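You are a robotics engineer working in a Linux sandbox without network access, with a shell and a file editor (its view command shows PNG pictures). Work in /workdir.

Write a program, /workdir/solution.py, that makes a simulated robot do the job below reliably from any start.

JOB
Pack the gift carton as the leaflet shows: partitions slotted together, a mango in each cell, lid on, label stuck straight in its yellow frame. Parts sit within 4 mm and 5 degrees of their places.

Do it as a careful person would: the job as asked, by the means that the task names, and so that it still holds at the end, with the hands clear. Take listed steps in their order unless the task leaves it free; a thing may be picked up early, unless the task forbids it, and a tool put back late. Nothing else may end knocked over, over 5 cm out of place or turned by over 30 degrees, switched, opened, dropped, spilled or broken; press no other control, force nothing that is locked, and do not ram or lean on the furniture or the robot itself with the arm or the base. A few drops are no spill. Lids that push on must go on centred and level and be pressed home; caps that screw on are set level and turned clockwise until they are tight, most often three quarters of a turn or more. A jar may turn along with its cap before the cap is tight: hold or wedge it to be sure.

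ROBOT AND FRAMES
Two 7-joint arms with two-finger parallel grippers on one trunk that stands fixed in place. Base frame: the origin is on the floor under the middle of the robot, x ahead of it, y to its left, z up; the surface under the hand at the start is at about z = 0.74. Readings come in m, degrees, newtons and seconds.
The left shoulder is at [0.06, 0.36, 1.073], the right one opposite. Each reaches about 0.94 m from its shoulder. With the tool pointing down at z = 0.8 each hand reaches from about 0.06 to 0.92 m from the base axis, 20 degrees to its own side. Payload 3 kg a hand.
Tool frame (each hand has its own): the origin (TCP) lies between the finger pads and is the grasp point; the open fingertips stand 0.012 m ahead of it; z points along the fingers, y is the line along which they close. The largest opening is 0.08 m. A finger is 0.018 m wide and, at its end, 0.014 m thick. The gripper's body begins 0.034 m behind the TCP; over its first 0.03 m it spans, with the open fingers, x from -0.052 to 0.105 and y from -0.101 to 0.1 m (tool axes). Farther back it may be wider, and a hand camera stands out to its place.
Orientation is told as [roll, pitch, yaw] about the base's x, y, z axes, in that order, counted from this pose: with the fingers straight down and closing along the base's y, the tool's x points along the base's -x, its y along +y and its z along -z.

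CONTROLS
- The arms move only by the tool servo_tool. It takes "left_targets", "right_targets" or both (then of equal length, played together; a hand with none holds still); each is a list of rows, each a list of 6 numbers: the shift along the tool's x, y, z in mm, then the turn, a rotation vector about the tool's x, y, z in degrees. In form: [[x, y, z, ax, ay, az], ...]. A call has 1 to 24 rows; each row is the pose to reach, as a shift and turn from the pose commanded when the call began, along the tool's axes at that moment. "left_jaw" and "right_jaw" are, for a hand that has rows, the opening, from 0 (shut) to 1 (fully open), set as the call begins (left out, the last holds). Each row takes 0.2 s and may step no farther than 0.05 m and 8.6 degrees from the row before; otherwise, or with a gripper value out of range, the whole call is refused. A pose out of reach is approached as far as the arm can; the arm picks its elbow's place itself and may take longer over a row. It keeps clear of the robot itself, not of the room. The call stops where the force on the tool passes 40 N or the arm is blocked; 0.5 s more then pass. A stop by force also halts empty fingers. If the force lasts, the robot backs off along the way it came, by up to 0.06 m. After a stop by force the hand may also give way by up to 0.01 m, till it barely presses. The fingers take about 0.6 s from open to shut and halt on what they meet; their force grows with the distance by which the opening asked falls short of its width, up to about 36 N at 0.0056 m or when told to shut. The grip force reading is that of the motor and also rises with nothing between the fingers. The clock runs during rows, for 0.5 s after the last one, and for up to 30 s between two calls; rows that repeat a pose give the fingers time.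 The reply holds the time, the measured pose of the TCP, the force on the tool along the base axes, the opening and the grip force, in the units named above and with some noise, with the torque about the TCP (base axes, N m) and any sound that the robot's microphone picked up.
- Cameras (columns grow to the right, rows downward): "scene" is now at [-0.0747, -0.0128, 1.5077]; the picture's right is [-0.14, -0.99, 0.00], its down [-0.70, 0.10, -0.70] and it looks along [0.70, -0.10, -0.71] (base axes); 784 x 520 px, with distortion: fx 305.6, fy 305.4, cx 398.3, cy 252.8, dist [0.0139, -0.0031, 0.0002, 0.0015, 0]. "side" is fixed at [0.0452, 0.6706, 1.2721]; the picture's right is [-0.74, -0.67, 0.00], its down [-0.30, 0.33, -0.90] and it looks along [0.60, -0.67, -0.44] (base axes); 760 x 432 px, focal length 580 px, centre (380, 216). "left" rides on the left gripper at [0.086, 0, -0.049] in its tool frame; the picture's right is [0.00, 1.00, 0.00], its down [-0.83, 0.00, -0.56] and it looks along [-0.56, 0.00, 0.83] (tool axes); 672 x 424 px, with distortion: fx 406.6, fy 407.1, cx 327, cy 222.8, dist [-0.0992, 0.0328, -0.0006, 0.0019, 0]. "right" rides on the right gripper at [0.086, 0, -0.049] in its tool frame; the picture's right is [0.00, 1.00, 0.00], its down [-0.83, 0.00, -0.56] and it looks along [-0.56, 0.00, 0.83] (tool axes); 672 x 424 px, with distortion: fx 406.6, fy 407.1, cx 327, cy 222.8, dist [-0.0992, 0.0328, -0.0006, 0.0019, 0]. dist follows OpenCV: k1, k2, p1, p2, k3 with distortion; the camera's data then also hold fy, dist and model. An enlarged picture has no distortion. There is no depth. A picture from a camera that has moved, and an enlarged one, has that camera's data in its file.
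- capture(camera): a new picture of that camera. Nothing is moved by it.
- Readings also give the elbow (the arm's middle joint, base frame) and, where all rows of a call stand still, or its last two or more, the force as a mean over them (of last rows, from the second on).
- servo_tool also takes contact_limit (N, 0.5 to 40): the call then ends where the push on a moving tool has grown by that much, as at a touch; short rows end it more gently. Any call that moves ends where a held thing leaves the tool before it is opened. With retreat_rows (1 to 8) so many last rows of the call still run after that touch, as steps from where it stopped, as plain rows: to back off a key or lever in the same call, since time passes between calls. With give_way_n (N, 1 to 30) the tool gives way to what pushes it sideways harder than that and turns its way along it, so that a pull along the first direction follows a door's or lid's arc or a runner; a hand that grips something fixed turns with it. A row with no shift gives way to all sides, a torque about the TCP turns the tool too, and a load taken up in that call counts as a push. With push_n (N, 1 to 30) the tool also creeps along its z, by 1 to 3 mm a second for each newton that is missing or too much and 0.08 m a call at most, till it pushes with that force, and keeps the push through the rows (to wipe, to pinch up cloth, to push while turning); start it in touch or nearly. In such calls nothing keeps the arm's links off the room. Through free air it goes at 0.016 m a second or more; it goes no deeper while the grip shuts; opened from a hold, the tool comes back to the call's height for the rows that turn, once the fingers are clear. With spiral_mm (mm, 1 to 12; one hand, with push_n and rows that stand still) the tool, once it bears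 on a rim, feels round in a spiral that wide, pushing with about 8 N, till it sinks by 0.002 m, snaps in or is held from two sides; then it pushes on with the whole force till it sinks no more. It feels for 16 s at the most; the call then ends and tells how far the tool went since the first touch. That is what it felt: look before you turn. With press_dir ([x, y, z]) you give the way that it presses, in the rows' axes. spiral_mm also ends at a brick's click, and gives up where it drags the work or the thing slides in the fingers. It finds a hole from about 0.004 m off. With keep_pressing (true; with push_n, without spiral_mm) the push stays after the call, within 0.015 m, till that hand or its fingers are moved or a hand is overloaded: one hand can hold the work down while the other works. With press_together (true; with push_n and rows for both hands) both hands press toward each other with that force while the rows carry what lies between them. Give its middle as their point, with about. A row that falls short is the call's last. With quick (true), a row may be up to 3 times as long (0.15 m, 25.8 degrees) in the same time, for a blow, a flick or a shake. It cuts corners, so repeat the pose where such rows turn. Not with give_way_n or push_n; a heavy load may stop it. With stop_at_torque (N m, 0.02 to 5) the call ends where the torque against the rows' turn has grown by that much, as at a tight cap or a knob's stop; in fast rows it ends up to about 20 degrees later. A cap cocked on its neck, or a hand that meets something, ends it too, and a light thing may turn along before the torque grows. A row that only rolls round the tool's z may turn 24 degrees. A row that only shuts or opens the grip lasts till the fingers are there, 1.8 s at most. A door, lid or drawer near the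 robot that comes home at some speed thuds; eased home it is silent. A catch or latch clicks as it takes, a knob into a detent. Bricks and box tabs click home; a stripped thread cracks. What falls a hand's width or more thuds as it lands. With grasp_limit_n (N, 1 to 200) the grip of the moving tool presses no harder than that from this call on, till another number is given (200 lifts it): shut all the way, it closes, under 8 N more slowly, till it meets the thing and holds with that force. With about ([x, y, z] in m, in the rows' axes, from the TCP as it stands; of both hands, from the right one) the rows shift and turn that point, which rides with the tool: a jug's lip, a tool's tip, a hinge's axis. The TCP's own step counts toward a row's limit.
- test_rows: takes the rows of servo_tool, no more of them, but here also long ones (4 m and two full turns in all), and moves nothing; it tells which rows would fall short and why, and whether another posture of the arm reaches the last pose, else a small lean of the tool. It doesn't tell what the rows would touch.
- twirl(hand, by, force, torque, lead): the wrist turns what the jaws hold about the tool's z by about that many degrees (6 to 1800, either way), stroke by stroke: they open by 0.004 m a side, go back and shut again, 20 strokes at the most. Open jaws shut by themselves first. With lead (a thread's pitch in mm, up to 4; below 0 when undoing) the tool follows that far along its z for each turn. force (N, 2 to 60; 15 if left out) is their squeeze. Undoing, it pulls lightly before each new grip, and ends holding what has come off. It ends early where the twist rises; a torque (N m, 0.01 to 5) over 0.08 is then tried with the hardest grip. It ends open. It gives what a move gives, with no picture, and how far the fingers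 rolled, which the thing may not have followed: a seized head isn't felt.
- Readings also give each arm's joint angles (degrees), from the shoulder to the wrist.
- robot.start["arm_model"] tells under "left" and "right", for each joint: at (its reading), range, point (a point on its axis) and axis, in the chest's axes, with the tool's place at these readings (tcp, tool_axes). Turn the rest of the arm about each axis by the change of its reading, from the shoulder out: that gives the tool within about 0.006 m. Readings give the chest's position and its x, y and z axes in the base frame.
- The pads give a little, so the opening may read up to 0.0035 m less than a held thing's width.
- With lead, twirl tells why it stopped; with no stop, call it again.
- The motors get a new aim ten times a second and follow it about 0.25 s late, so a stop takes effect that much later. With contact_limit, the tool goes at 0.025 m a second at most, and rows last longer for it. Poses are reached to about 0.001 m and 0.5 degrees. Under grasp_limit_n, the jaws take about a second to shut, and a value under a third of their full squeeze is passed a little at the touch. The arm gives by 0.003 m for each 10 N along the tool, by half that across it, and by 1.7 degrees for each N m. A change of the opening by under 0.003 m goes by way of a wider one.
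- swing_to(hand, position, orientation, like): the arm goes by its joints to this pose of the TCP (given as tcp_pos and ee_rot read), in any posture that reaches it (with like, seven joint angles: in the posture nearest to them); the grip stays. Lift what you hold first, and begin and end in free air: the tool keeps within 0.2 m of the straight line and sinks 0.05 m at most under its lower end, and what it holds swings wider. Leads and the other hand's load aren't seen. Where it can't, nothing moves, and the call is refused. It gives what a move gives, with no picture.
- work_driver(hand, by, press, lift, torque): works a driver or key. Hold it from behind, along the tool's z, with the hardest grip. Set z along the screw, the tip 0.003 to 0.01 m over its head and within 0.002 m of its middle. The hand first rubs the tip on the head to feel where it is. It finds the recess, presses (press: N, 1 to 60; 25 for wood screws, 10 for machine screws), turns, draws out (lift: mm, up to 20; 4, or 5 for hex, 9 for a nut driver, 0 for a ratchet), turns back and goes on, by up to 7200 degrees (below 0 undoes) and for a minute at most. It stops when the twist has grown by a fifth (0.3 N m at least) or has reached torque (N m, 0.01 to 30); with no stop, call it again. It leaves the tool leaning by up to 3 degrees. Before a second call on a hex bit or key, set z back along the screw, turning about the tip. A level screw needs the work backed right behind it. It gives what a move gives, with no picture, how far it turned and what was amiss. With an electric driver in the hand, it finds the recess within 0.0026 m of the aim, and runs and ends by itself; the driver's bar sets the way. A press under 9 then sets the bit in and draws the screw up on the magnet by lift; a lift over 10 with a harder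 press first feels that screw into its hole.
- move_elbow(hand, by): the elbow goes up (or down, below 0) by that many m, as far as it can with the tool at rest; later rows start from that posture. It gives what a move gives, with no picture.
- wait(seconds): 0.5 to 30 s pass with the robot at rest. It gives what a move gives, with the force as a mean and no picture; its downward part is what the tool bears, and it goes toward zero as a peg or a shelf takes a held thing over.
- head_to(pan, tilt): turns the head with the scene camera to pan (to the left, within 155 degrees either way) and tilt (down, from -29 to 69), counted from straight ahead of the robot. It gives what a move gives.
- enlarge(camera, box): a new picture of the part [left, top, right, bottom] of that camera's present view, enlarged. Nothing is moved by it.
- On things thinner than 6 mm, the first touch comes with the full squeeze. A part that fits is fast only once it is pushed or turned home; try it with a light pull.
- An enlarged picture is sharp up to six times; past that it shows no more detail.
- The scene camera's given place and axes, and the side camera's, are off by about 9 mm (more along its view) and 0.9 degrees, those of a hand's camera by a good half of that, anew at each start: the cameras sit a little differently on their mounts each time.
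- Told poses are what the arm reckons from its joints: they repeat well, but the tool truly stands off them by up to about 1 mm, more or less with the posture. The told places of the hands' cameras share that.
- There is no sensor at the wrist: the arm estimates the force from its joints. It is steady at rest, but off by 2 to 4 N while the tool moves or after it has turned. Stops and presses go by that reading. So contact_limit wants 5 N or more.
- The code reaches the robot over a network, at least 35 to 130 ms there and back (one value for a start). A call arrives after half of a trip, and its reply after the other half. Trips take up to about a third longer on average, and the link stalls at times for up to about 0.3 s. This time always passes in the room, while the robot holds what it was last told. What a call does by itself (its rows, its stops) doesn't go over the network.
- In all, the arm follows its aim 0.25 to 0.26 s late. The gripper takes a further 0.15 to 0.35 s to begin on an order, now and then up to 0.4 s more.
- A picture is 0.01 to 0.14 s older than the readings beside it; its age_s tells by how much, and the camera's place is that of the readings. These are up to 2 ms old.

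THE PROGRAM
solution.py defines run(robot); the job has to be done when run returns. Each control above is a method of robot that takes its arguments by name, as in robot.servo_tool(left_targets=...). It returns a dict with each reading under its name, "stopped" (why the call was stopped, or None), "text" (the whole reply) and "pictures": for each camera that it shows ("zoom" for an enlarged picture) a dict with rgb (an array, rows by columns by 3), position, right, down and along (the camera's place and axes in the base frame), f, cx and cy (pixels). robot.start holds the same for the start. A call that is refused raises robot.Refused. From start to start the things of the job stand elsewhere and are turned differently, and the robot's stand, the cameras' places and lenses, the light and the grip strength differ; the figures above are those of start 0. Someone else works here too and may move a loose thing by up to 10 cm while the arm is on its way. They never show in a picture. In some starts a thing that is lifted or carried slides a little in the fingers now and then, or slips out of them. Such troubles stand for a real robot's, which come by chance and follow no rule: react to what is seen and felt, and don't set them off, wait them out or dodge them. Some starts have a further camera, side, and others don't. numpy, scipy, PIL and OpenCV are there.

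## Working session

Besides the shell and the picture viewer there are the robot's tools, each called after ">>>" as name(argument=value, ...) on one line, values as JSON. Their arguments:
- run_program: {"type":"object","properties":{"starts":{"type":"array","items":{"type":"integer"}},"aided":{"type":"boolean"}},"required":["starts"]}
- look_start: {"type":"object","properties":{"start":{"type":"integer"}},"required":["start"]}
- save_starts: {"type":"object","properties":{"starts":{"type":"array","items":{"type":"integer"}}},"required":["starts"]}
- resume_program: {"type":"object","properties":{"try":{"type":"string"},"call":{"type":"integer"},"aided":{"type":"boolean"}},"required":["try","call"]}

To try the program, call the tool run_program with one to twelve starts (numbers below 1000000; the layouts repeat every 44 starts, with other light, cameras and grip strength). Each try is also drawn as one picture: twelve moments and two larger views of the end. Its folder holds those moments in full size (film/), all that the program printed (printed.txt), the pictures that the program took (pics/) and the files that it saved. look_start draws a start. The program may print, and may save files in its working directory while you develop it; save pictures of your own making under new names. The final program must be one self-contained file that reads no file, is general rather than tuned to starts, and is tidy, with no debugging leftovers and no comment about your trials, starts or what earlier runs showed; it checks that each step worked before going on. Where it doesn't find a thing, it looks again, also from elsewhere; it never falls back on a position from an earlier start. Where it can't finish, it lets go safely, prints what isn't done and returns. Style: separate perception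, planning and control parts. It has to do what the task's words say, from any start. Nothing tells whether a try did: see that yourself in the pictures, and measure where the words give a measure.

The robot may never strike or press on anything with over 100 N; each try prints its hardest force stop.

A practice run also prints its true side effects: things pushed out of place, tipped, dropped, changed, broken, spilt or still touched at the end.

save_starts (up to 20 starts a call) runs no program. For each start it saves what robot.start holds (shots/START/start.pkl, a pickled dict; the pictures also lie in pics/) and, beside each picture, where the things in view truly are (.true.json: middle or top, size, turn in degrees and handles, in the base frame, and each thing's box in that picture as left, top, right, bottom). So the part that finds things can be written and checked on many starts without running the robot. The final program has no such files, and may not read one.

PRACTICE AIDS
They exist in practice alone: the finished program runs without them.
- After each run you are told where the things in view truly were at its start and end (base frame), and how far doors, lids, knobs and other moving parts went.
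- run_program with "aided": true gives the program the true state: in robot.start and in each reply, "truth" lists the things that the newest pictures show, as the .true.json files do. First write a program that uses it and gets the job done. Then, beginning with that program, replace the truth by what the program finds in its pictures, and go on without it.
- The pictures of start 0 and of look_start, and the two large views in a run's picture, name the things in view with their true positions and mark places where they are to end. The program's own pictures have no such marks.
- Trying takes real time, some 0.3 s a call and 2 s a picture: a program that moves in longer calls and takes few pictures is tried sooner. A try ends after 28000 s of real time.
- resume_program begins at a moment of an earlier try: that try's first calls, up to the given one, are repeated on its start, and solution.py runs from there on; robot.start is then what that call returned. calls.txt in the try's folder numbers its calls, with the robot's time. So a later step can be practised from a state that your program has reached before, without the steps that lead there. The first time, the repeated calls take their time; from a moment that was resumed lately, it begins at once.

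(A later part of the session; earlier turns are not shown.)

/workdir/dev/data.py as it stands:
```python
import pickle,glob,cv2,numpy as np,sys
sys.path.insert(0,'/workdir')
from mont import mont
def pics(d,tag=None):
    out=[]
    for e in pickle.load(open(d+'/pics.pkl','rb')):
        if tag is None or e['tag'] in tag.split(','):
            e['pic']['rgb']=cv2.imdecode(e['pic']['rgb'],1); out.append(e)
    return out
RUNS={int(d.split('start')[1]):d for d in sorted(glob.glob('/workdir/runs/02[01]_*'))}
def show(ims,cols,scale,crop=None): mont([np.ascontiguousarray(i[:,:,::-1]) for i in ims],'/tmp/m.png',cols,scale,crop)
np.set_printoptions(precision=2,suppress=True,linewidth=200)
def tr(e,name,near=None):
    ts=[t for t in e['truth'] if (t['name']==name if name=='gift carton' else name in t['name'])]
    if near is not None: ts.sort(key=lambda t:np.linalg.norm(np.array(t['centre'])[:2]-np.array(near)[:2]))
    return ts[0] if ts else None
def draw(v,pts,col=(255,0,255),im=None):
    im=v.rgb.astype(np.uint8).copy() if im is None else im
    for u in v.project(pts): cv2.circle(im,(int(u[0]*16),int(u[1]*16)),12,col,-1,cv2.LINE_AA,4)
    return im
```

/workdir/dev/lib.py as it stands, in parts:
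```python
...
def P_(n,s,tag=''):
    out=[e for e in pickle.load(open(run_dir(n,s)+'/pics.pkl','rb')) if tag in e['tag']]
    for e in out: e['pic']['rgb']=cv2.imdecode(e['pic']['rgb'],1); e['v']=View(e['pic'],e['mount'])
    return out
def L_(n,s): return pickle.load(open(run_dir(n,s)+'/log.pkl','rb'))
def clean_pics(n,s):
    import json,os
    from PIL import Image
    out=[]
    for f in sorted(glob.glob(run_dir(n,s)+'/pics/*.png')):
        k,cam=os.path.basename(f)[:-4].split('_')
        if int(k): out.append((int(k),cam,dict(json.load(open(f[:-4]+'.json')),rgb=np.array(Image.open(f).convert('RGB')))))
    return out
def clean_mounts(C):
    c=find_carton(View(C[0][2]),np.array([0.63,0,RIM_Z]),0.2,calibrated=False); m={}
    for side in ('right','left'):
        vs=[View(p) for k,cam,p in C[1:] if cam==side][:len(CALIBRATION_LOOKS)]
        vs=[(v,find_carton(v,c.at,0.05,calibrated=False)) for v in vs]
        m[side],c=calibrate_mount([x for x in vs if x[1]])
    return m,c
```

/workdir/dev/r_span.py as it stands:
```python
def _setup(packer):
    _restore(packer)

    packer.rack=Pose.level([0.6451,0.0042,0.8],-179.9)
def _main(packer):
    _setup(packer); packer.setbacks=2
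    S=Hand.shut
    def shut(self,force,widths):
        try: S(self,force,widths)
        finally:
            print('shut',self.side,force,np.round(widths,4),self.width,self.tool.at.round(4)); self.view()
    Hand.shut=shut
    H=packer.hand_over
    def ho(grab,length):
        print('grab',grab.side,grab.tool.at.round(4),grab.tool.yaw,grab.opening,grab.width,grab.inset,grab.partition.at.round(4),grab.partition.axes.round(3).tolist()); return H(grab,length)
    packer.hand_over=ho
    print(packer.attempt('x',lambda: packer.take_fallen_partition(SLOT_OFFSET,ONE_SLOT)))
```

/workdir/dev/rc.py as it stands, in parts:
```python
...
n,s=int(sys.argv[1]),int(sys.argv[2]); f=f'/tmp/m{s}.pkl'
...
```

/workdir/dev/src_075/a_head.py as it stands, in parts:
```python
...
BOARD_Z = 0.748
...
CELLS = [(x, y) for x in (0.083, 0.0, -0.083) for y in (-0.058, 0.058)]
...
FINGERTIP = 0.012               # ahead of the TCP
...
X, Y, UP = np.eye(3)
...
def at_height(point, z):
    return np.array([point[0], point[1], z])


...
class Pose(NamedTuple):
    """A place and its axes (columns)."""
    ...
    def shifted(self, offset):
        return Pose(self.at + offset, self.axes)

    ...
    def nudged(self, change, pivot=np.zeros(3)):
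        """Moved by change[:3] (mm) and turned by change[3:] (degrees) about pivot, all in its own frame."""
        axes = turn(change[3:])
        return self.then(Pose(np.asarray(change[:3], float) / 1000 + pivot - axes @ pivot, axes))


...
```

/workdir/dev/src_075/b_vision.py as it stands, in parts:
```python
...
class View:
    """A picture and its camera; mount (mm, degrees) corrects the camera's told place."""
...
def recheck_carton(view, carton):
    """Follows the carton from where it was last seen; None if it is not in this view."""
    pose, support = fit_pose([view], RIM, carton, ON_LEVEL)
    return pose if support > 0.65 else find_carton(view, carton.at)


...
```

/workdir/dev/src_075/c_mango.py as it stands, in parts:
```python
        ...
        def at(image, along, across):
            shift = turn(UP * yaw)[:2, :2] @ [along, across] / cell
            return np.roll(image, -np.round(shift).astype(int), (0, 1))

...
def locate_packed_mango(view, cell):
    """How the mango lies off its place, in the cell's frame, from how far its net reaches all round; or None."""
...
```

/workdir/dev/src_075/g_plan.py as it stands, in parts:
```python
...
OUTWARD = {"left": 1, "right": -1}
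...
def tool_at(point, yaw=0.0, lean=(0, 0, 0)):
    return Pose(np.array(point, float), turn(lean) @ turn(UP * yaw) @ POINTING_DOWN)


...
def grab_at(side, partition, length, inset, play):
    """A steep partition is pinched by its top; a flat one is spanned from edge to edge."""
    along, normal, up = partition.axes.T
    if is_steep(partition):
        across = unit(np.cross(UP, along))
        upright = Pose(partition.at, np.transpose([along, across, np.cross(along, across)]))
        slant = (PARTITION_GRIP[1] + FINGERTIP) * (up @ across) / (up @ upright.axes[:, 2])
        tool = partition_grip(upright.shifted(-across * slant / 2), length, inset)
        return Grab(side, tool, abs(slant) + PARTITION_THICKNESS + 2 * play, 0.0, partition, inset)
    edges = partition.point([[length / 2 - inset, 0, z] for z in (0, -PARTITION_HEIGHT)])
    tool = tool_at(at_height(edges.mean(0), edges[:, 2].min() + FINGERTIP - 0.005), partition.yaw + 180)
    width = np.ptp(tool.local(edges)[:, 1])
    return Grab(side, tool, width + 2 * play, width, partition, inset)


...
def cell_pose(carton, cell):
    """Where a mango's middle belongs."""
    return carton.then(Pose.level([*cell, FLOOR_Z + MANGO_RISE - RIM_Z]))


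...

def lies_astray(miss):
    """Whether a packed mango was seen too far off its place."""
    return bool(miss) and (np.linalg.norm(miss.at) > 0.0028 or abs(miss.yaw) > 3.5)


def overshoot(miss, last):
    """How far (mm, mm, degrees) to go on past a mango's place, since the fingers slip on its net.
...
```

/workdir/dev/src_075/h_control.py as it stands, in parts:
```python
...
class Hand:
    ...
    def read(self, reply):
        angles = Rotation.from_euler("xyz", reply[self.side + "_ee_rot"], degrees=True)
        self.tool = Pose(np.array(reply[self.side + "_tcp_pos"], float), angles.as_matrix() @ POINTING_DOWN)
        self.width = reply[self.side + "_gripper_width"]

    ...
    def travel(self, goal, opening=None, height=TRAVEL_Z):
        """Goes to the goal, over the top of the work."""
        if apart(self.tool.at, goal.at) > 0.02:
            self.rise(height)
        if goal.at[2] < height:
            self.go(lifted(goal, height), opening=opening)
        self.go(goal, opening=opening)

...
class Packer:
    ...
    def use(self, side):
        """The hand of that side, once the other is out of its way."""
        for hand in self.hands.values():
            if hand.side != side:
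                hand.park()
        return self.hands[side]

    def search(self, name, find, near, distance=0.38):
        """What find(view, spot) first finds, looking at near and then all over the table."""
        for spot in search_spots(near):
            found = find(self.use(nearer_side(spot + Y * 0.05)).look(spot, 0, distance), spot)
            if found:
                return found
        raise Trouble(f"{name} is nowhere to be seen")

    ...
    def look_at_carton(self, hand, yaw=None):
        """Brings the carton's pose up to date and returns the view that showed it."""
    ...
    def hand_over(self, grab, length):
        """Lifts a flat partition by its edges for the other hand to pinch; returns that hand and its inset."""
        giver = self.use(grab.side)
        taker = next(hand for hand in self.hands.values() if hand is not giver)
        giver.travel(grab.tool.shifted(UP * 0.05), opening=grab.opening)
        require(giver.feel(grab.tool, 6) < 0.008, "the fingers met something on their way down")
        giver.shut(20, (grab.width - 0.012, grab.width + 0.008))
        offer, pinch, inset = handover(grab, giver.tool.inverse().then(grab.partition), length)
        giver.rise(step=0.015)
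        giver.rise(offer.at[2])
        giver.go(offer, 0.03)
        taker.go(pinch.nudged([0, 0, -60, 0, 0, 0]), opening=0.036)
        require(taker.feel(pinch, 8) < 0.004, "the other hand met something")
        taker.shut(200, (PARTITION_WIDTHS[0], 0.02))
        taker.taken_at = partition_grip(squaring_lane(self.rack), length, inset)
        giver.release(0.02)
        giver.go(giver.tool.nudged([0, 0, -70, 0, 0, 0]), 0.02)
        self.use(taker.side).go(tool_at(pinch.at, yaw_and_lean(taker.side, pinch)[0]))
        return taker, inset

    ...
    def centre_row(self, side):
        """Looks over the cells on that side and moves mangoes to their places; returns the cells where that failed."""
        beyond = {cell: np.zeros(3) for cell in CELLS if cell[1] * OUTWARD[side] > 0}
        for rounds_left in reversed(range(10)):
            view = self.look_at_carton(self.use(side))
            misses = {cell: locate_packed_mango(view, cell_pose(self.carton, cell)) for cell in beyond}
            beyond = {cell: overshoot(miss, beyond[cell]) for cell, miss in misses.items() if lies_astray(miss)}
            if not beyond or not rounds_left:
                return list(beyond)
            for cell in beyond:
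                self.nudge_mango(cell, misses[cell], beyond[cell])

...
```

View /tmp/m.png

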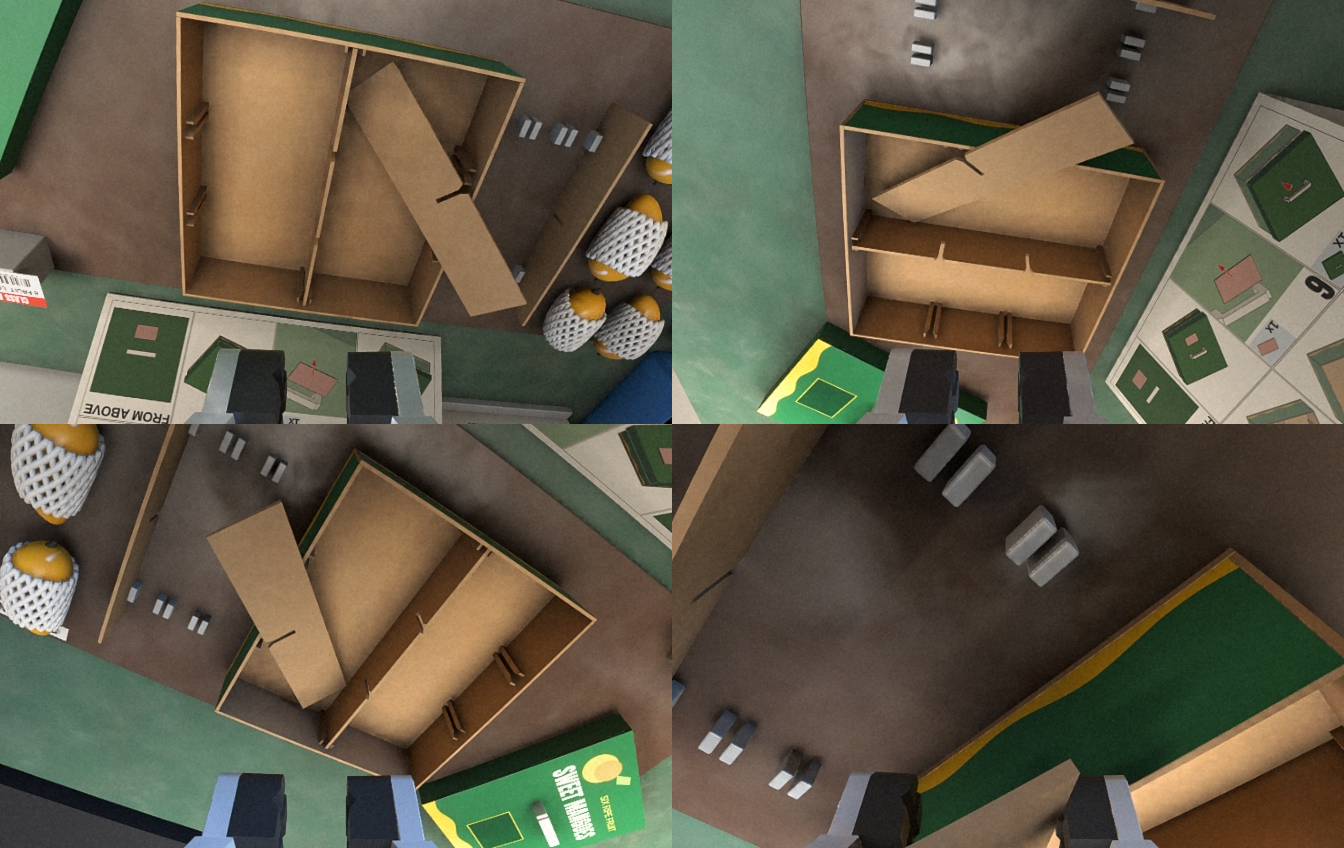

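View /workdir/runs/076_start281/film.png

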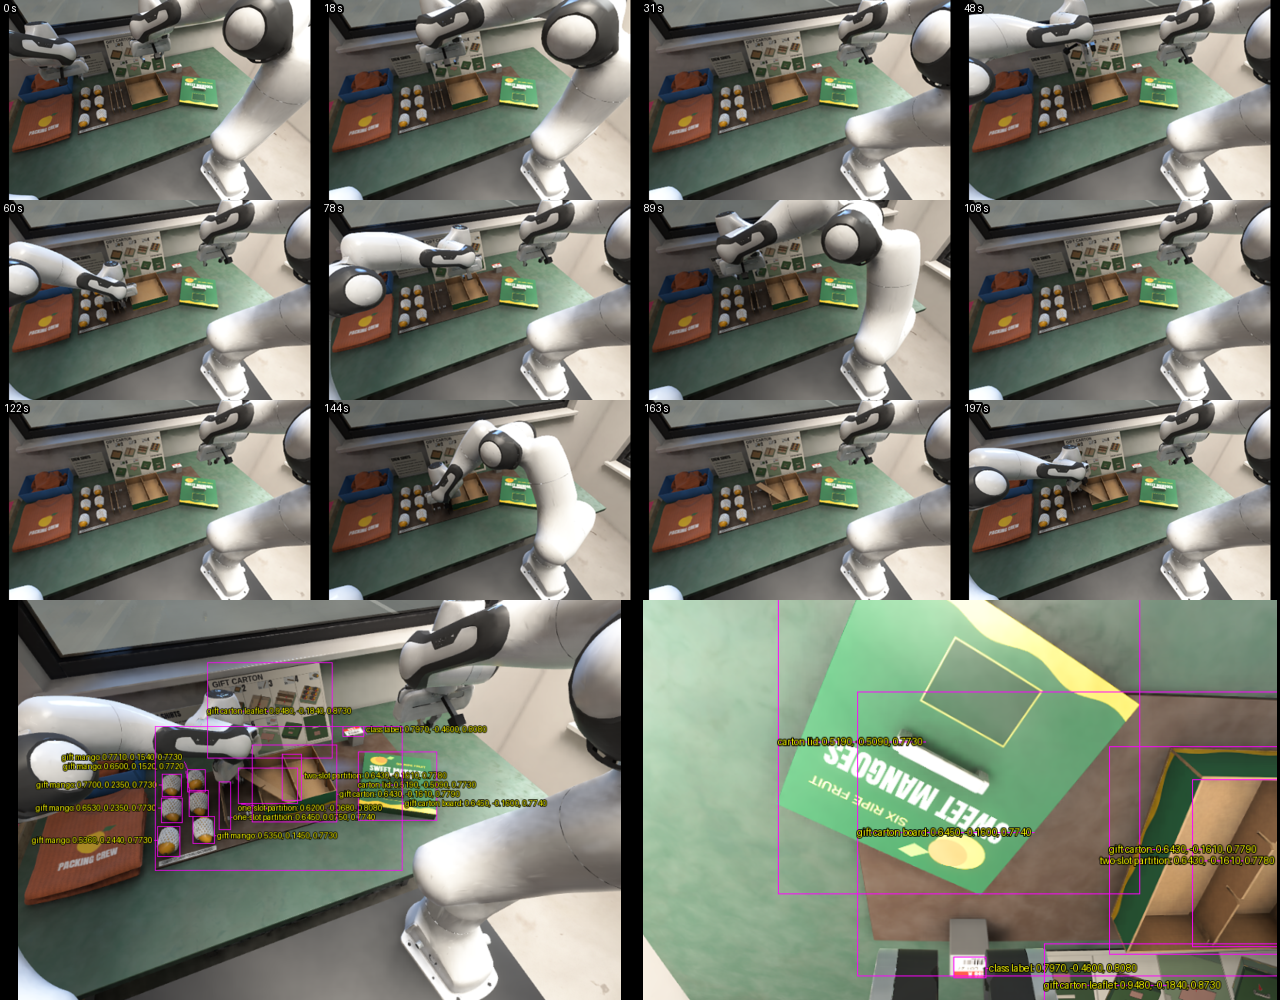

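```bash
cd /workdir/dev; python - <<'E'
from ed import *
import inspect; print(inspect.signature(sub))
E
grep -n "PEG_HEIGHT\|BOARD_Z =\|FINGERTIP =" ../src/a_head.py
python - <<'E'
p='/workdir/src/g_plan.py'; s=open(p).read()
a='''    tool = tool_at(at_height(edges.mean(0), edges[:, 2].min() + FINGERTIP - 0.005), partition.yaw + 180)
'''
b='''    if edges[:, 2].min() > BOARD_Z + 0.03:      # up in the air, it would roll between pads that met it askew
        face = normal * np.sign(normal[2])
        tool = Pose(edges.mean(0) + face * 0.003, np.transpose([along, np.cross(along, face), -face]))
    else:
        tool = tool_at(at_height(edges.mean(0), edges[:, 2].min() + FINGERTIP - 0.005), partition.yaw + 180)
'''
assert a in s; open(p,'w').write(s.replace(a,b))
p='/workdir/src/h_control.py'; s=open(p).read()
a='giver.travel(grab.tool.shifted(UP * 0.05), opening=grab.opening)'
b='giver.travel(grab.tool.nudged([0, 0, -50, 0, 0, 0]), opening=grab.opening)'
assert a in s; open(p,'w').write(s.replace(a,b))
E
sed -i 's/^    print(packer.attempt.*/    print(packer.attempt("x",lambda: packer.fit_partition(SLOT_OFFSET)))/' r_span.py
python rc.py 75 281 r_span.py
```

```text
(f, a, b)
23:BOARD_Z = 0.748
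35:PEG_OFFSET, PEG_HEIGHT = 0.083, 0.014       # of the rack's pegs, from the middle of a partition in it
56:FINGERTIP = 0.012               # ahead of the TCP
2120 solution.py
```

>>> resume_program(try="075_start281", call=101, aided=true)

```text
start 281: the program ran to its end; ended at 255 s after 54 calls; force stops 0; side effects: none; picture: runs/077_start281/film.png
truly, at the start (base frame, m): two-slot partition middle [0.645, 0.005, 0.774], turned 0.0 degrees; one-slot partition middle [0.645, 0.04, 0.774], turned 0.0 degrees; one-slot partition middle [0.645, 0.075, 0.774], turned 0.0 degrees; gift mango middle [0.535, 0.145, 0.773], turned 2.0 degrees; gift mango middle [0.536, 0.244, 0.773], turned 175.0 degrees; gift mango middle [0.65, 0.152, 0.772], turned -4.0 degrees; gift mango middle [0.653, 0.235, 0.773], turned 1.0 degrees; gift mango middle [0.771, 0.154, 0.773], turned -178.0 degrees; gift mango middle [0.77, 0.235, 0.773], turned -4.0 degrees; carton lid middle [0.519, -0.509, 0.773], turned -119.0 degrees; class label middle [0.797, -0.46, 0.808], turned -90.0 degrees; gift carton middle [0.645, -0.16, 0.779], turned -90.0 degrees; gift carton board middle [0.645, -0.16, 0.774], turned -90.0 degrees; folded orange t-shirt middle [0.644, 0.457, 0.769], turned -89.0 degrees; folded orange t-shirt middle [0.638, 0.463, 0.75], turned -91.0 degrees; gift carton leaflet middle [0.948, -0.184, 0.873], turned -90.0 degrees
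truly, at the end (base frame, m): two-slot partition middle [0.641, -0.16, 0.778], turned 1.0 degrees; one-slot partition middle [0.581, -0.012, 0.774], turned 0.0 degrees; one-slot partition middle [0.645, 0.075, 0.774], turned 0.0 degrees; gift mango middle [0.535, 0.145, 0.773], turned 2.0 degrees; gift mango middle [0.536, 0.244, 0.773], turned 175.0 degrees; gift mango middle [0.65, 0.152, 0.772], turned -4.0 degrees; gift mango middle [0.653, 0.235, 0.773], turned 1.0 degrees; gift mango middle [0.771, 0.154, 0.773], turned -178.0 degrees; gift mango middle [0.77, 0.235, 0.773], turned -4.0 degrees; carton lid middle [0.519, -0.509, 0.773], turned -119.0 degrees; class label middle [0.797, -0.46, 0.808], turned -90.0 degrees; gift carton middle [0.642, -0.159, 0.779], turned -89.0 degrees; gift carton board middle [0.645, -0.16, 0.774], turned -90.0 degrees; folded orange t-shirt middle [0.644, 0.457, 0.769], turned -89.0 degrees; folded orange t-shirt middle [0.638, 0.463, 0.75], turned -91.0 degrees; gift carton leaflet middle [0.948, -0.184, 0.873], turned -90.0 degrees
grab left [ 0.6542 -0.0444  0.8161] 44.69864830666486 0.068 0.052 0.075 [ 0.6471 -0.0842  0.7914] [[0.668, 0.022, 0.744], [0.661, -0.475, -0.58], [0.34, 0.88, -0.332]]
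shut left 20 [0.04 0.06] 0.0513 [ 0.6547 -0.0443  0.8167]
shut right 200 [0.001 0.02 ] 0.0026 [0.4348 0.0058 1.014 ]
shut right 200 [0.001 0.005] 0.0026 [ 0.5663 -0.0119  0.7918]
shut right 200 [0.001 0.005] 0.0026 [ 0.5673 -0.0112  0.792 ]
x: it slipped out of the fingers
False
```

```bash
cd /workdir/dev; python - <<'E'
from lib import *
from PIL import Image
P=P_(77,281)
for e in P: print(e['call'],e['tag'][-60:],e['cam'],[(np.round(t['centre'],3).tolist(),t['yaw'],t['tilt']) for t in e['truth'] if 'one-slot' in t['name']][:1])
ims=[e['pic']['rgb'] for e in P[-9:]]
Image.fromarray(np.vstack([np.hstack(ims[i:i+3]) for i in (0,3,6)])).resize((1512,954)).save('/tmp/m.png')
for i,(t,r) in enumerate(L_(77,281)):
    if i>24 and 'right_tcp_pos' in r: print(i,t[-50:],r['right_tcp_pos'],r['right_ee_rot'],r['right_gripper_width'],r['right_ft_force'],r['stopped'])
E
```

```text
2 _main/fit_partition/partition_is_in/look_at_carton/look/view right [([0.627, -0.068, 0.8], 44.0, 108)]
6 artition/take_fallen_partition/survey/look_at_rack/look/view left [([0.627, -0.068, 0.8], 44.0, 108)]
8 _main/fit_partition/take_fallen_partition/survey/look/view left [([0.627, -0.068, 0.8], 44.0, 108)]
10 _main/fit_partition/take_fallen_partition/survey/look/view left [([0.627, -0.068, 0.8], 44.0, 108)]
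12 _main/fit_partition/take_fallen_partition/survey/look/view left [([0.627, -0.068, 0.8], 44.0, 108)]
14 _main/fit_partition/take_fallen_partition/survey/look/view left [([0.627, -0.068, 0.8], 44.0, 108)]
19 n/fit_partition/take_fallen_partition/ho/hand_over/shut/view left [([0.627, -0.068, 0.8], 43.0, 108)]
26 n/fit_partition/take_fallen_partition/ho/hand_over/shut/view right [([0.521, 0.018, 1.001], -1.0, 44)]
39 in/fit_partition/take_fallen_partition/square_partition/view right [([0.616, -0.012, 0.774], 0.0, 0)]
41 t_partition/take_fallen_partition/square_partition/shut/view right [([0.616, -0.012, 0.774], 0.0, 0)]
43 _main/fit_partition/slot_in/view right [([0.615, -0.012, 0.927], 0.0, 0)]
50 _main/fit_partition/square_partition/view right [([0.616, -0.011, 0.774], 0.0, 0)]
52 _main/fit_partition/square_partition/shut/view right [([0.616, -0.011, 0.774], 0.0, 0)]
25 ition/take_fallen_partition/ho/hand_over/shut/shut [0.4348, 0.0058, 1.014] [44.8, -0.1, -0.1] 0.0026 [-1.8, 0.1, 1.7] None
27 rtition/take_fallen_partition/ho/hand_over/release [0.4348, 0.0059, 1.014] [45.0, -0.1, -0.1] 0.0023 [-0.8, 0.7, 1.7] None
28 it_partition/take_fallen_partition/ho/hand_over/go [0.4346, 0.0058, 1.0141] [45.0, -0.1, -0.1] 0.0023 [-0.2, 0.8, 0.2] None
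29 e_fallen_partition/ho/hand_over/use/park/travel/go [0.4347, 0.0058, 1.0141] [45.0, -0.2, -0.1] 0.0023 [-1.4, 1.1, 0.3] None
30 e_fallen_partition/ho/hand_over/use/park/travel/go [0.4346, 0.0059, 1.0141] [45.0, -0.1, -0.1] 0.0023 [-0.8, 1.9, 0.3] None
31 tition/take_fallen_partition/ho/hand_over/use/park [0.4346, 0.0059, 1.0141] [45.0, -0.1, -0.1] 0.0023 [-0.3, 1.5, -0.1] None
32 it_partition/take_fallen_partition/ho/hand_over/go [0.4348, 0.0054, 1.0141] [0.1, 0.1, -0.2] 0.0023 [0.9, 5.3, -0.9] None
33 _fallen_partition/square_partition/lower/travel/go [0.5292, -0.0118, 0.9455] [0.2, -0.2, 0.3] 0.0023 [0.2, 5.4, -1.2] None
34 _fallen_partition/square_partition/lower/travel/go [0.5293, -0.0118, 0.8421] [0.1, 0.1, 0.2] 0.0023 [-0.1, 4.8, -0.7] None
35 /take_fallen_partition/square_partition/lower/feel [0.53, -0.0113, 0.794] [-0.3, 0.2, 0.0] 0.0023 [0.2, 0.7, 0.4] stopped in row 13 (right hand): the force on the tool changed by as much as was asked; the commanded pose now lies on the row's line, as far along as the tool got
36 ion/take_fallen_partition/square_partition/release [0.5299, -0.0117, 0.7937] [-0.3, 0.2, 0.0] 0.0067 [-0.4, -0.4, -0.4] None
37 artition/take_fallen_partition/square_partition/go [0.5299, -0.0117, 0.7918] [-0.2, 0.2, 0.0] 0.0067 [-2.5, -1.0, 0.2] None
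38 artition/take_fallen_partition/square_partition/go [0.5663, -0.012, 0.7917] [-0.2, 0.3, 0.0] 0.0067 [0.1, 0.2, -2.1] None
40 n/take_fallen_partition/square_partition/shut/shut [0.5663, -0.0119, 0.7918] [-0.2, 0.2, 0.0] 0.0026 [0.4, 1.1, -1.4] None
42 _main/fit_partition/slot_in/rise/go [0.5662, -0.012, 0.945] [-0.1, 0.0, 0.0] 0.0026 [1.0, 0.0, -2.6] None
44 ain/fit_partition/square_partition/lower/travel/go [0.5661, -0.0119, 0.9449] [-0.1, 0.0, 0.0] 0.0026 [1.3, 0.3, -1.7] None
45 ain/fit_partition/square_partition/lower/travel/go [0.5673, -0.0117, 0.842] [-0.1, 0.0, 0.0] 0.0026 [0.1, 0.0, 0.3] None
46 _main/fit_partition/square_partition/lower/feel [0.5673, -0.0112, 0.792] [0.3, -0.1, 0.0] 0.0026 [-0.4, 2.1, 0.3] stopped in row 14 (right hand): the force on the tool changed by as much as was asked; the commanded pose now lies on the row's line, as far along as the tool got
47 _main/fit_partition/square_partition/release [0.5673, -0.0112, 0.7919] [0.3, -0.1, 0.0] 0.0072 [0.9, 1.9, -0.8] None
48 _main/fit_partition/square_partition/go [0.5674, -0.0112, 0.792] [0.3, -0.1, 0.0] 0.0072 [1.5, 1.6, -0.7] None
49 _main/fit_partition/square_partition/go [0.5673, -0.0112, 0.792] [0.3, -0.1, 0.0] 0.0072 [0.9, 1.7, -0.6] None
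51 _main/fit_partition/square_partition/shut/shut [0.5673, -0.0112, 0.792] [0.3, -0.1, 0.0] 0.0026 [1.1, 1.7, -0.7] None
53 _main/fit_partition/slot_in/rise/go [0.5679, -0.0109, 0.9448] [0.3, -0.1, 0.0] 0.0 [0.6, 1.0, -1.9] None
54 _main/fit_partition/slot_in/rise/go/release [0.5679, -0.0109, 0.9448] [0.3, -0.1, 0.0] 0.0119 [0.4, 1.1, -2.1] None
```

View /tmp/m.png

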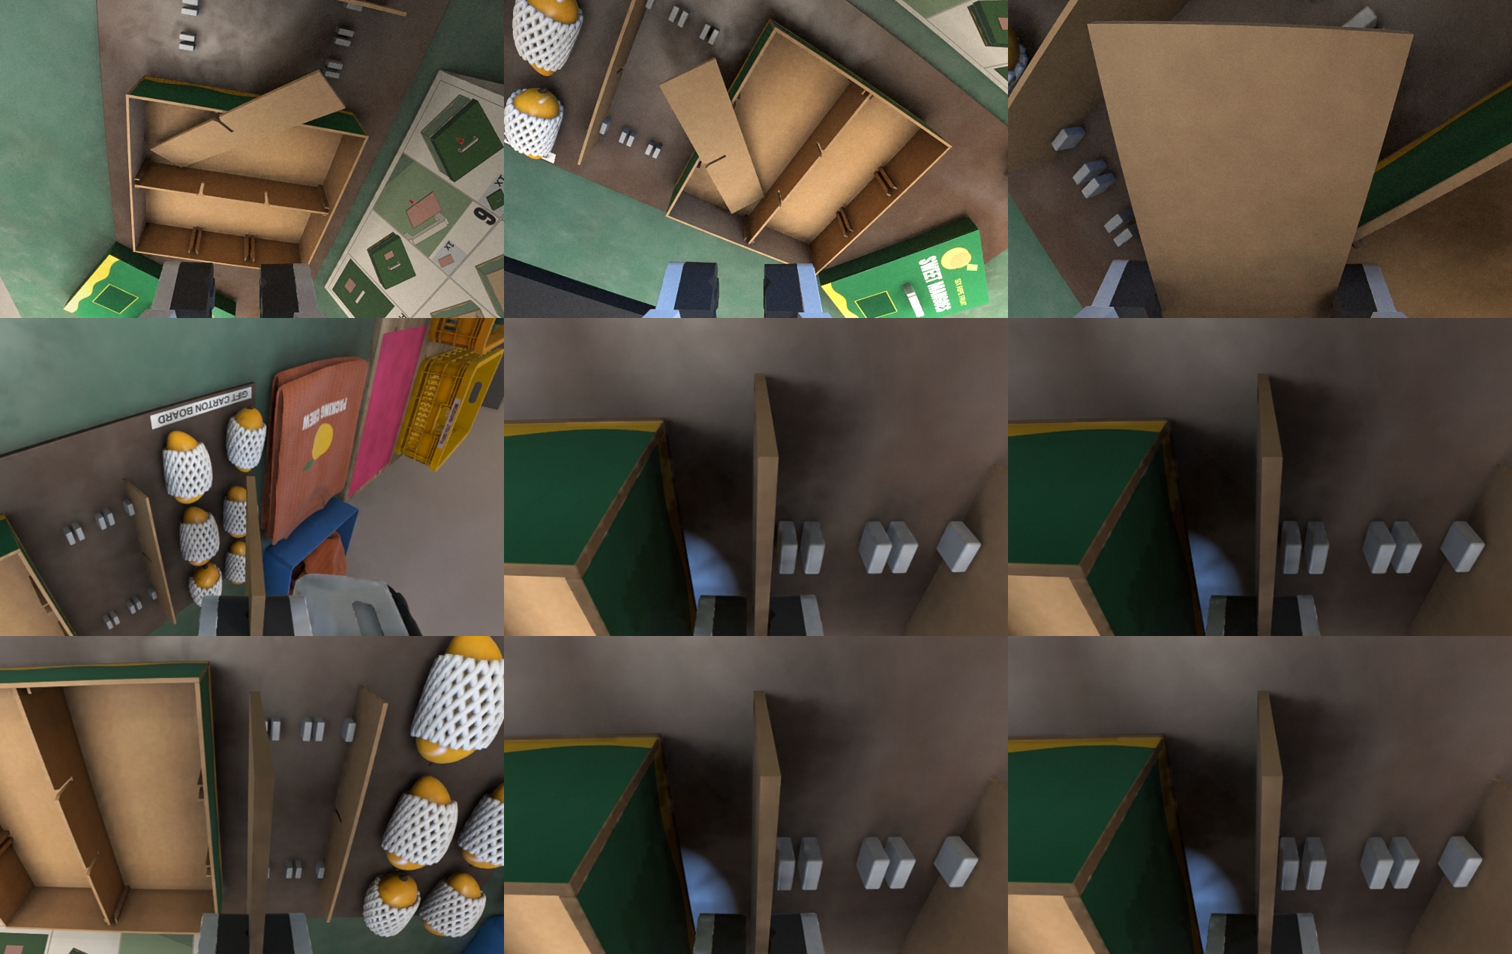

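```bash
cd /workdir/dev; cat ../src/c_mango.py | sed -n 100,160p; timeout 200 python - <<'E'
from lib import *
C=clean_pics(75,270); m,c=clean_mounts(C)
from PIL import Image
last=[]
for k,cam,p in C[-45:]:
    v=View(p,m[cam])
    if not 1.0<p['position'][2]<1.15: continue
    cc=recheck_carton(v,c)
    if not cc: continue
    c=cc
    side=cam
    r={}
    for cell in CELLS:
        if cell[1]*OUTWARD[side]>0:
            q=locate_packed_mango(v,cell_pose(c,cell)); r[tuple(np.round(cell,3))]=q and (np.round(q.at[:2]*1000,1).tolist(),round(q.yaw,1))
    print(k,cam,c.at.round(4).tolist(),round(c.yaw,1),list(r.values()))
E
cat ../runs/075_start270/printed.txt
```

```text
    lying = min(TABLE_Z + MANGO_RISE, BOARD_Z + MANGO_RISE, key=lambda z: abs(z - height))
    height = lying if height < lying + 0.008 else height
    askew, above = outlines
    return Pose.level(at_height(views[1].on_level(above.at, height + OUTLINE_RISE), height),
                      above.yaw + wrap(askew.yaw - above.yaw, 180) / 2)


def holds_mango(view, cell):
    """Whether a net shows at the top of a cell."""
    top = view.overhead(view.rgb, cell.shifted(UP * (0.8 * MANGO_RISE)), (0.022, 0.016), 0.001)
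    return is_grey(np.nan_to_num(top)).mean() > 0.5


def trace_net(view, plane):
    """Points (x, y) of the plane through which the net in the cell below or round it is seen; None if there is none."""
    def disc(size):
        return cv2.getStructuringElement(cv2.MORPH_ELLIPSE, (size, size))

    step, half, pad = 0.0005, (0.04, 0.058), 16
    top = np.nan_to_num(view.overhead(view.rgb, plane, half, step))
    white = np.pad(is_grey(top) & (top[..., BLUE] > 0.45 * np.percentile(top[..., BLUE], 90)), pad).astype(np.uint8)
    net = cv2.morphologyEx(cv2.morphologyEx(white, cv2.MORPH_CLOSE, disc(15)), cv2.MORPH_OPEN, disc(21))
    pieces, count = ndimage.label(net[pad:-pad, pad:-pad])
    return np.argwhere(pieces == np.argmax(np.bincount(pieces.ravel())[1:]) + 1) * step - half if count else None


def locate_packed_mango(view, cell):
    """How the mango lies off its place, in the cell's frame, from how far its net reaches all round; or None."""
    plane = cell.shifted(UP * 0.008)
    net = trace_net(view, plane)
    if net is None:
        return None
    ways = np.array([turn(UP * angle)[:2, 0] for angle in range(0, 360, 10)]).T
    seen = (net @ ways).max(0)
    hoops = np.array([[x + slant * radius * math.cos(angle), y + radius * math.cos(angle), z + radius * math.sin(angle)]
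                      for x, y, z, radius, slant in NET_HOOPS for angle in np.linspace(0, math.pi, 19)]) / 1000
    eye = plane.local(view.camera.at)

    def misses(guess, stem):
        x, y, yaw, swell = guess
        sights = plane.local(cell.nudged([x, y, 0, 0, 0, yaw + stem]).point(hoops)) - eye
        return 1000 * (((eye - sights * eye[2] / sights[:, 2:])[:, :2] @ ways).max(0) - seen) + swell

    fit = min((least_squares(misses, np.zeros(4), loss="soft_l1", f_scale=0.7, args=(stem,)) for stem in (90, -90)),
              key=lambda fit: fit.cost)
    return Pose.level([*fit.x[:2] / 1000, 0], fit.x[2]) if fit.cost < 60 else None


def covers_walls(view, walls):
    """The middle of whatever net lies across the given top edges, or None."""
    colours = np.nan_to_num(sample(view.rgb, view.project(walls[None])))[0]
    blueness = (colours[:, BLUE] + 5) / (colours[:, RED] + 5)
    covered = is_grey(colours) & (blueness > 1.22 * np.median(blueness))
    return walls[covered].mean(0) if covered.sum() >= 5 else None


def is_bare(view, spot, half):
    """Whether nothing lies on the patch of table round spot."""
    top = view.overhead(cv2.blur(np.log(view.rgb + 20), (3, 3)), spot, half, 0.002)
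    steps = [np.abs(np.diff(top, axis=axis)).max(-1) for axis in (0, 1)]
    return all(np.mean(step < 0.1) > 0.99 for step in steps)
148 right [0.6428, -0.0576, 0.81] -0.0 [([-2.7, -0.6], 0.1), None, None]
173 left [0.6478, -0.0563, 0.81] -0.7 [([-4.3, -0.0], -1.3), None, None]
194 left [0.6478, -0.0562, 0.81] -0.7 [([-4.2, -0.2], -1.0), None, None]
215 left [0.6482, -0.0561, 0.81] -0.8 [([-3.9, 0.0], -1.1), ([-0.8, 0.5], 0.6), None]
235 left [0.6482, -0.0562, 0.81] -0.8 [([-3.7, -0.0], -0.7), ([-0.6, 0.8], -0.0), None]
257 left [0.648, -0.0562, 0.81] -0.7 [([-3.9, -0.1], -0.9), ([-0.7, 0.7], -0.0), ([-1.1, -0.7], 0.5)]
262 right [0.6453, -0.0557, 0.81] -0.9 [([-2.6, -0.1], 1.6), ([5.6, 2.1], 0.1), ([0.7, 0.3], -1.6)]
275 right [0.6454, -0.0558, 0.81] -0.9 [([-3.1, -0.1], 2.2), ([-2.8, -1.8], -1.6), ([0.7, 0.7], -1.7)]
288 right [0.645, -0.0559, 0.81] -0.9 [([-3.1, -0.8], -0.1), ([-2.7, 0.3], -1.0), ([0.7, 0.5], -1.8)]
293 left [0.6482, -0.0557, 0.81] -0.8 [([-4.0, 0.1], -0.8), ([-0.6, 0.9], 0.1), ([-1.2, -0.6], 0.7)]
301 left [0.648, -0.056, 0.81] -0.8 [([-0.8, -0.3], 0.1), ([-0.8, 0.9], 0.4), ([-1.3, -0.6], 1.4)]
306 right [0.6467, -0.0561, 0.81] -1.1 [([-0.0, 3.0], 5.9), ([-1.9, 2.8], 6.2), ([-0.5, 2.5], 6.0)]
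323 right [0.6455, -0.056, 0.81] -0.9 [([-2.6, -0.2], 2.1), ([-2.7, 0.1], -1.2), ([0.8, 0.3], -1.8)]
The label is 1.5 mm and 0.2 degrees off its place.
The carton is packed.
```

```bash
cd /workdir; python - <<'E'
p='/workdir/src/g_plan.py'; s=open(p).read()
a='''def lies_astray(miss):
    """Whether a packed mango was seen too far off its place."""
    return bool(miss) and (np.linalg.norm(miss.at) > 0.0028 or abs(miss.yaw) > 3.5)
'''
b='''def lies_astray(miss, tolerance):
    """Whether a packed mango was seen too far off its place."""
    return bool(miss) and (np.linalg.norm(miss.at) > tolerance or abs(miss.yaw) > 3.5)
'''
assert a in s; open(p,'w').write(s.replace(a,b))
p='/workdir/src/h_control.py'; s=open(p).read()
a='''        beyond = {cell: np.zeros(3) for cell in CELLS if cell[1] * OUTWARD[side] > 0}
        for rounds_left in reversed(range(10)):
            view = self.look_at_carton(self.use(side))
            misses = {cell: locate_packed_mango(view, cell_pose(self.carton, cell)) for cell in beyond}
            beyond = {cell: overshoot(miss, beyond[cell]) for cell, miss in misses.items() if lies_astray(miss)}
'''
b='''        row, beyond = [cell for cell in CELLS if cell[1] * OUTWARD[side] > 0], {}
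        for rounds_left in reversed(range(10)):
            view = self.look_at_carton(self.use(side))
            misses = {cell: locate_packed_mango(view, cell_pose(self.carton, cell)) for cell in row}
            beyond = {cell: overshoot(miss, beyond.get(cell, np.zeros(3))) for cell, miss in misses.items()
                      if lies_astray(miss, 0.0031 - 0.0001 * rounds_left)}
'''
assert a in s; open(p,'w').write(s.replace(a,b))
E
./build.sh; diff solution.py dev/solution_075.py; awk 'length>120' solution.py | wc -l; cp solution.py dev/solution_078.py; cp -r src dev/src_078
python - <<'E'
import glob,re
used=sorted({int(re.search(r'start(\d+)',d).group(1)) for d in glob.glob('/workdir/runs/*')}); print(used)
rec={int(re.search(r'start(\d+)',d).group(1))%44 for d in glob.glob('/workdir/runs/07[45]*')}
print([s for s in range(308,352) if s%44 not in rec])
E
```

```text
2065 solution.py
1090,1094c1090
<     if edges[:, 2].min() > BOARD_Z + 0.03:      # up in the air, it would roll between pads that met it askew
<         face = normal * np.sign(normal[2])
<         tool = Pose(edges.mean(0) + face * 0.003, np.transpose([along, np.cross(along, face), -face]))
<     else:
<         tool = tool_at(at_height(edges.mean(0), edges[:, 2].min() + FINGERTIP - 0.005), partition.yaw + 180)
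---
>     tool = tool_at(at_height(edges.mean(0), edges[:, 2].min() + FINGERTIP - 0.005), partition.yaw + 180)
1204c1200
< def lies_astray(miss, tolerance):
---
> def lies_astray(miss):
1206c1202
<     return bool(miss) and (np.linalg.norm(miss.at) > tolerance or abs(miss.yaw) > 3.5)
---
>     return bool(miss) and (np.linalg.norm(miss.at) > 0.0028 or abs(miss.yaw) > 3.5)
1734c1730
<         giver.travel(grab.tool.nudged([0, 0, -50, 0, 0, 0]), opening=grab.opening)
---
>         giver.travel(grab.tool.shifted(UP * 0.05), opening=grab.opening)
1835c1831
<         row, beyond = [cell for cell in CELLS if cell[1] * OUTWARD[side] > 0], {}
---
>         beyond = {cell: np.zeros(3) for cell in CELLS if cell[1] * OUTWARD[side] > 0}
1838,1840c1834,1835
<             misses = {cell: locate_packed_mango(view, cell_pose(self.carton, cell)) for cell in row}
<             beyond = {cell: overshoot(miss, beyond.get(cell, np.zeros(3))) for cell, miss in misses.items()
<                       if lies_astray(miss, 0.0031 - 0.0001 * rounds_left)}
---
>             misses = {cell: locate_packed_mango(view, cell_pose(self.carton, cell)) for cell in beyond}
>             beyond = {cell: overshoot(miss, beyond[cell]) for cell, miss in misses.items() if lies_astray(miss)}
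0
[0, 1, 2, 3, 4, 5, 6, 7, 8, 9, 10, 11, 12, 13, 14, 15, 16, 17, 18, 19, 20, 21, 22, 23, 24, 25, 26, 27, 28, 29, 30, 31, 32, 33, 34, 35, 36, 37, 40, 41, 42, 43, 44, 45, 46, 47, 48, 50, 51, 53, 56, 57, 60, 63, 65, 67, 70, 72, 76, 80, 100, 101, 102, 103, 104, 105, 106, 107, 109, 112, 117, 118, 121, 122, 123, 124, 125, 126, 127, 133, 134, 136, 139, 142, 146, 147, 149, 150, 151, 152, 153, 154, 155, 156, 157, 158, 159, 160, 161, 162, 163, 164, 165, 166, 167, 168, 169, 170, 171, 177, 178, 179, 180, 181, 182, 200, 203, 206, 209, 212, 215, 221, 224, 227, 230, 233, 236, 240, 242, 245, 248, 251, 254, 257, 264, 266, 267, 269, 270, 272, 273, 275, 278, 281, 283, 287, 293]
[309, 312, 315, 318, 320, 321, 323, 324, 326, 329, 332, 334, 335, 338, 340, 341, 343, 344, 346, 347]
```

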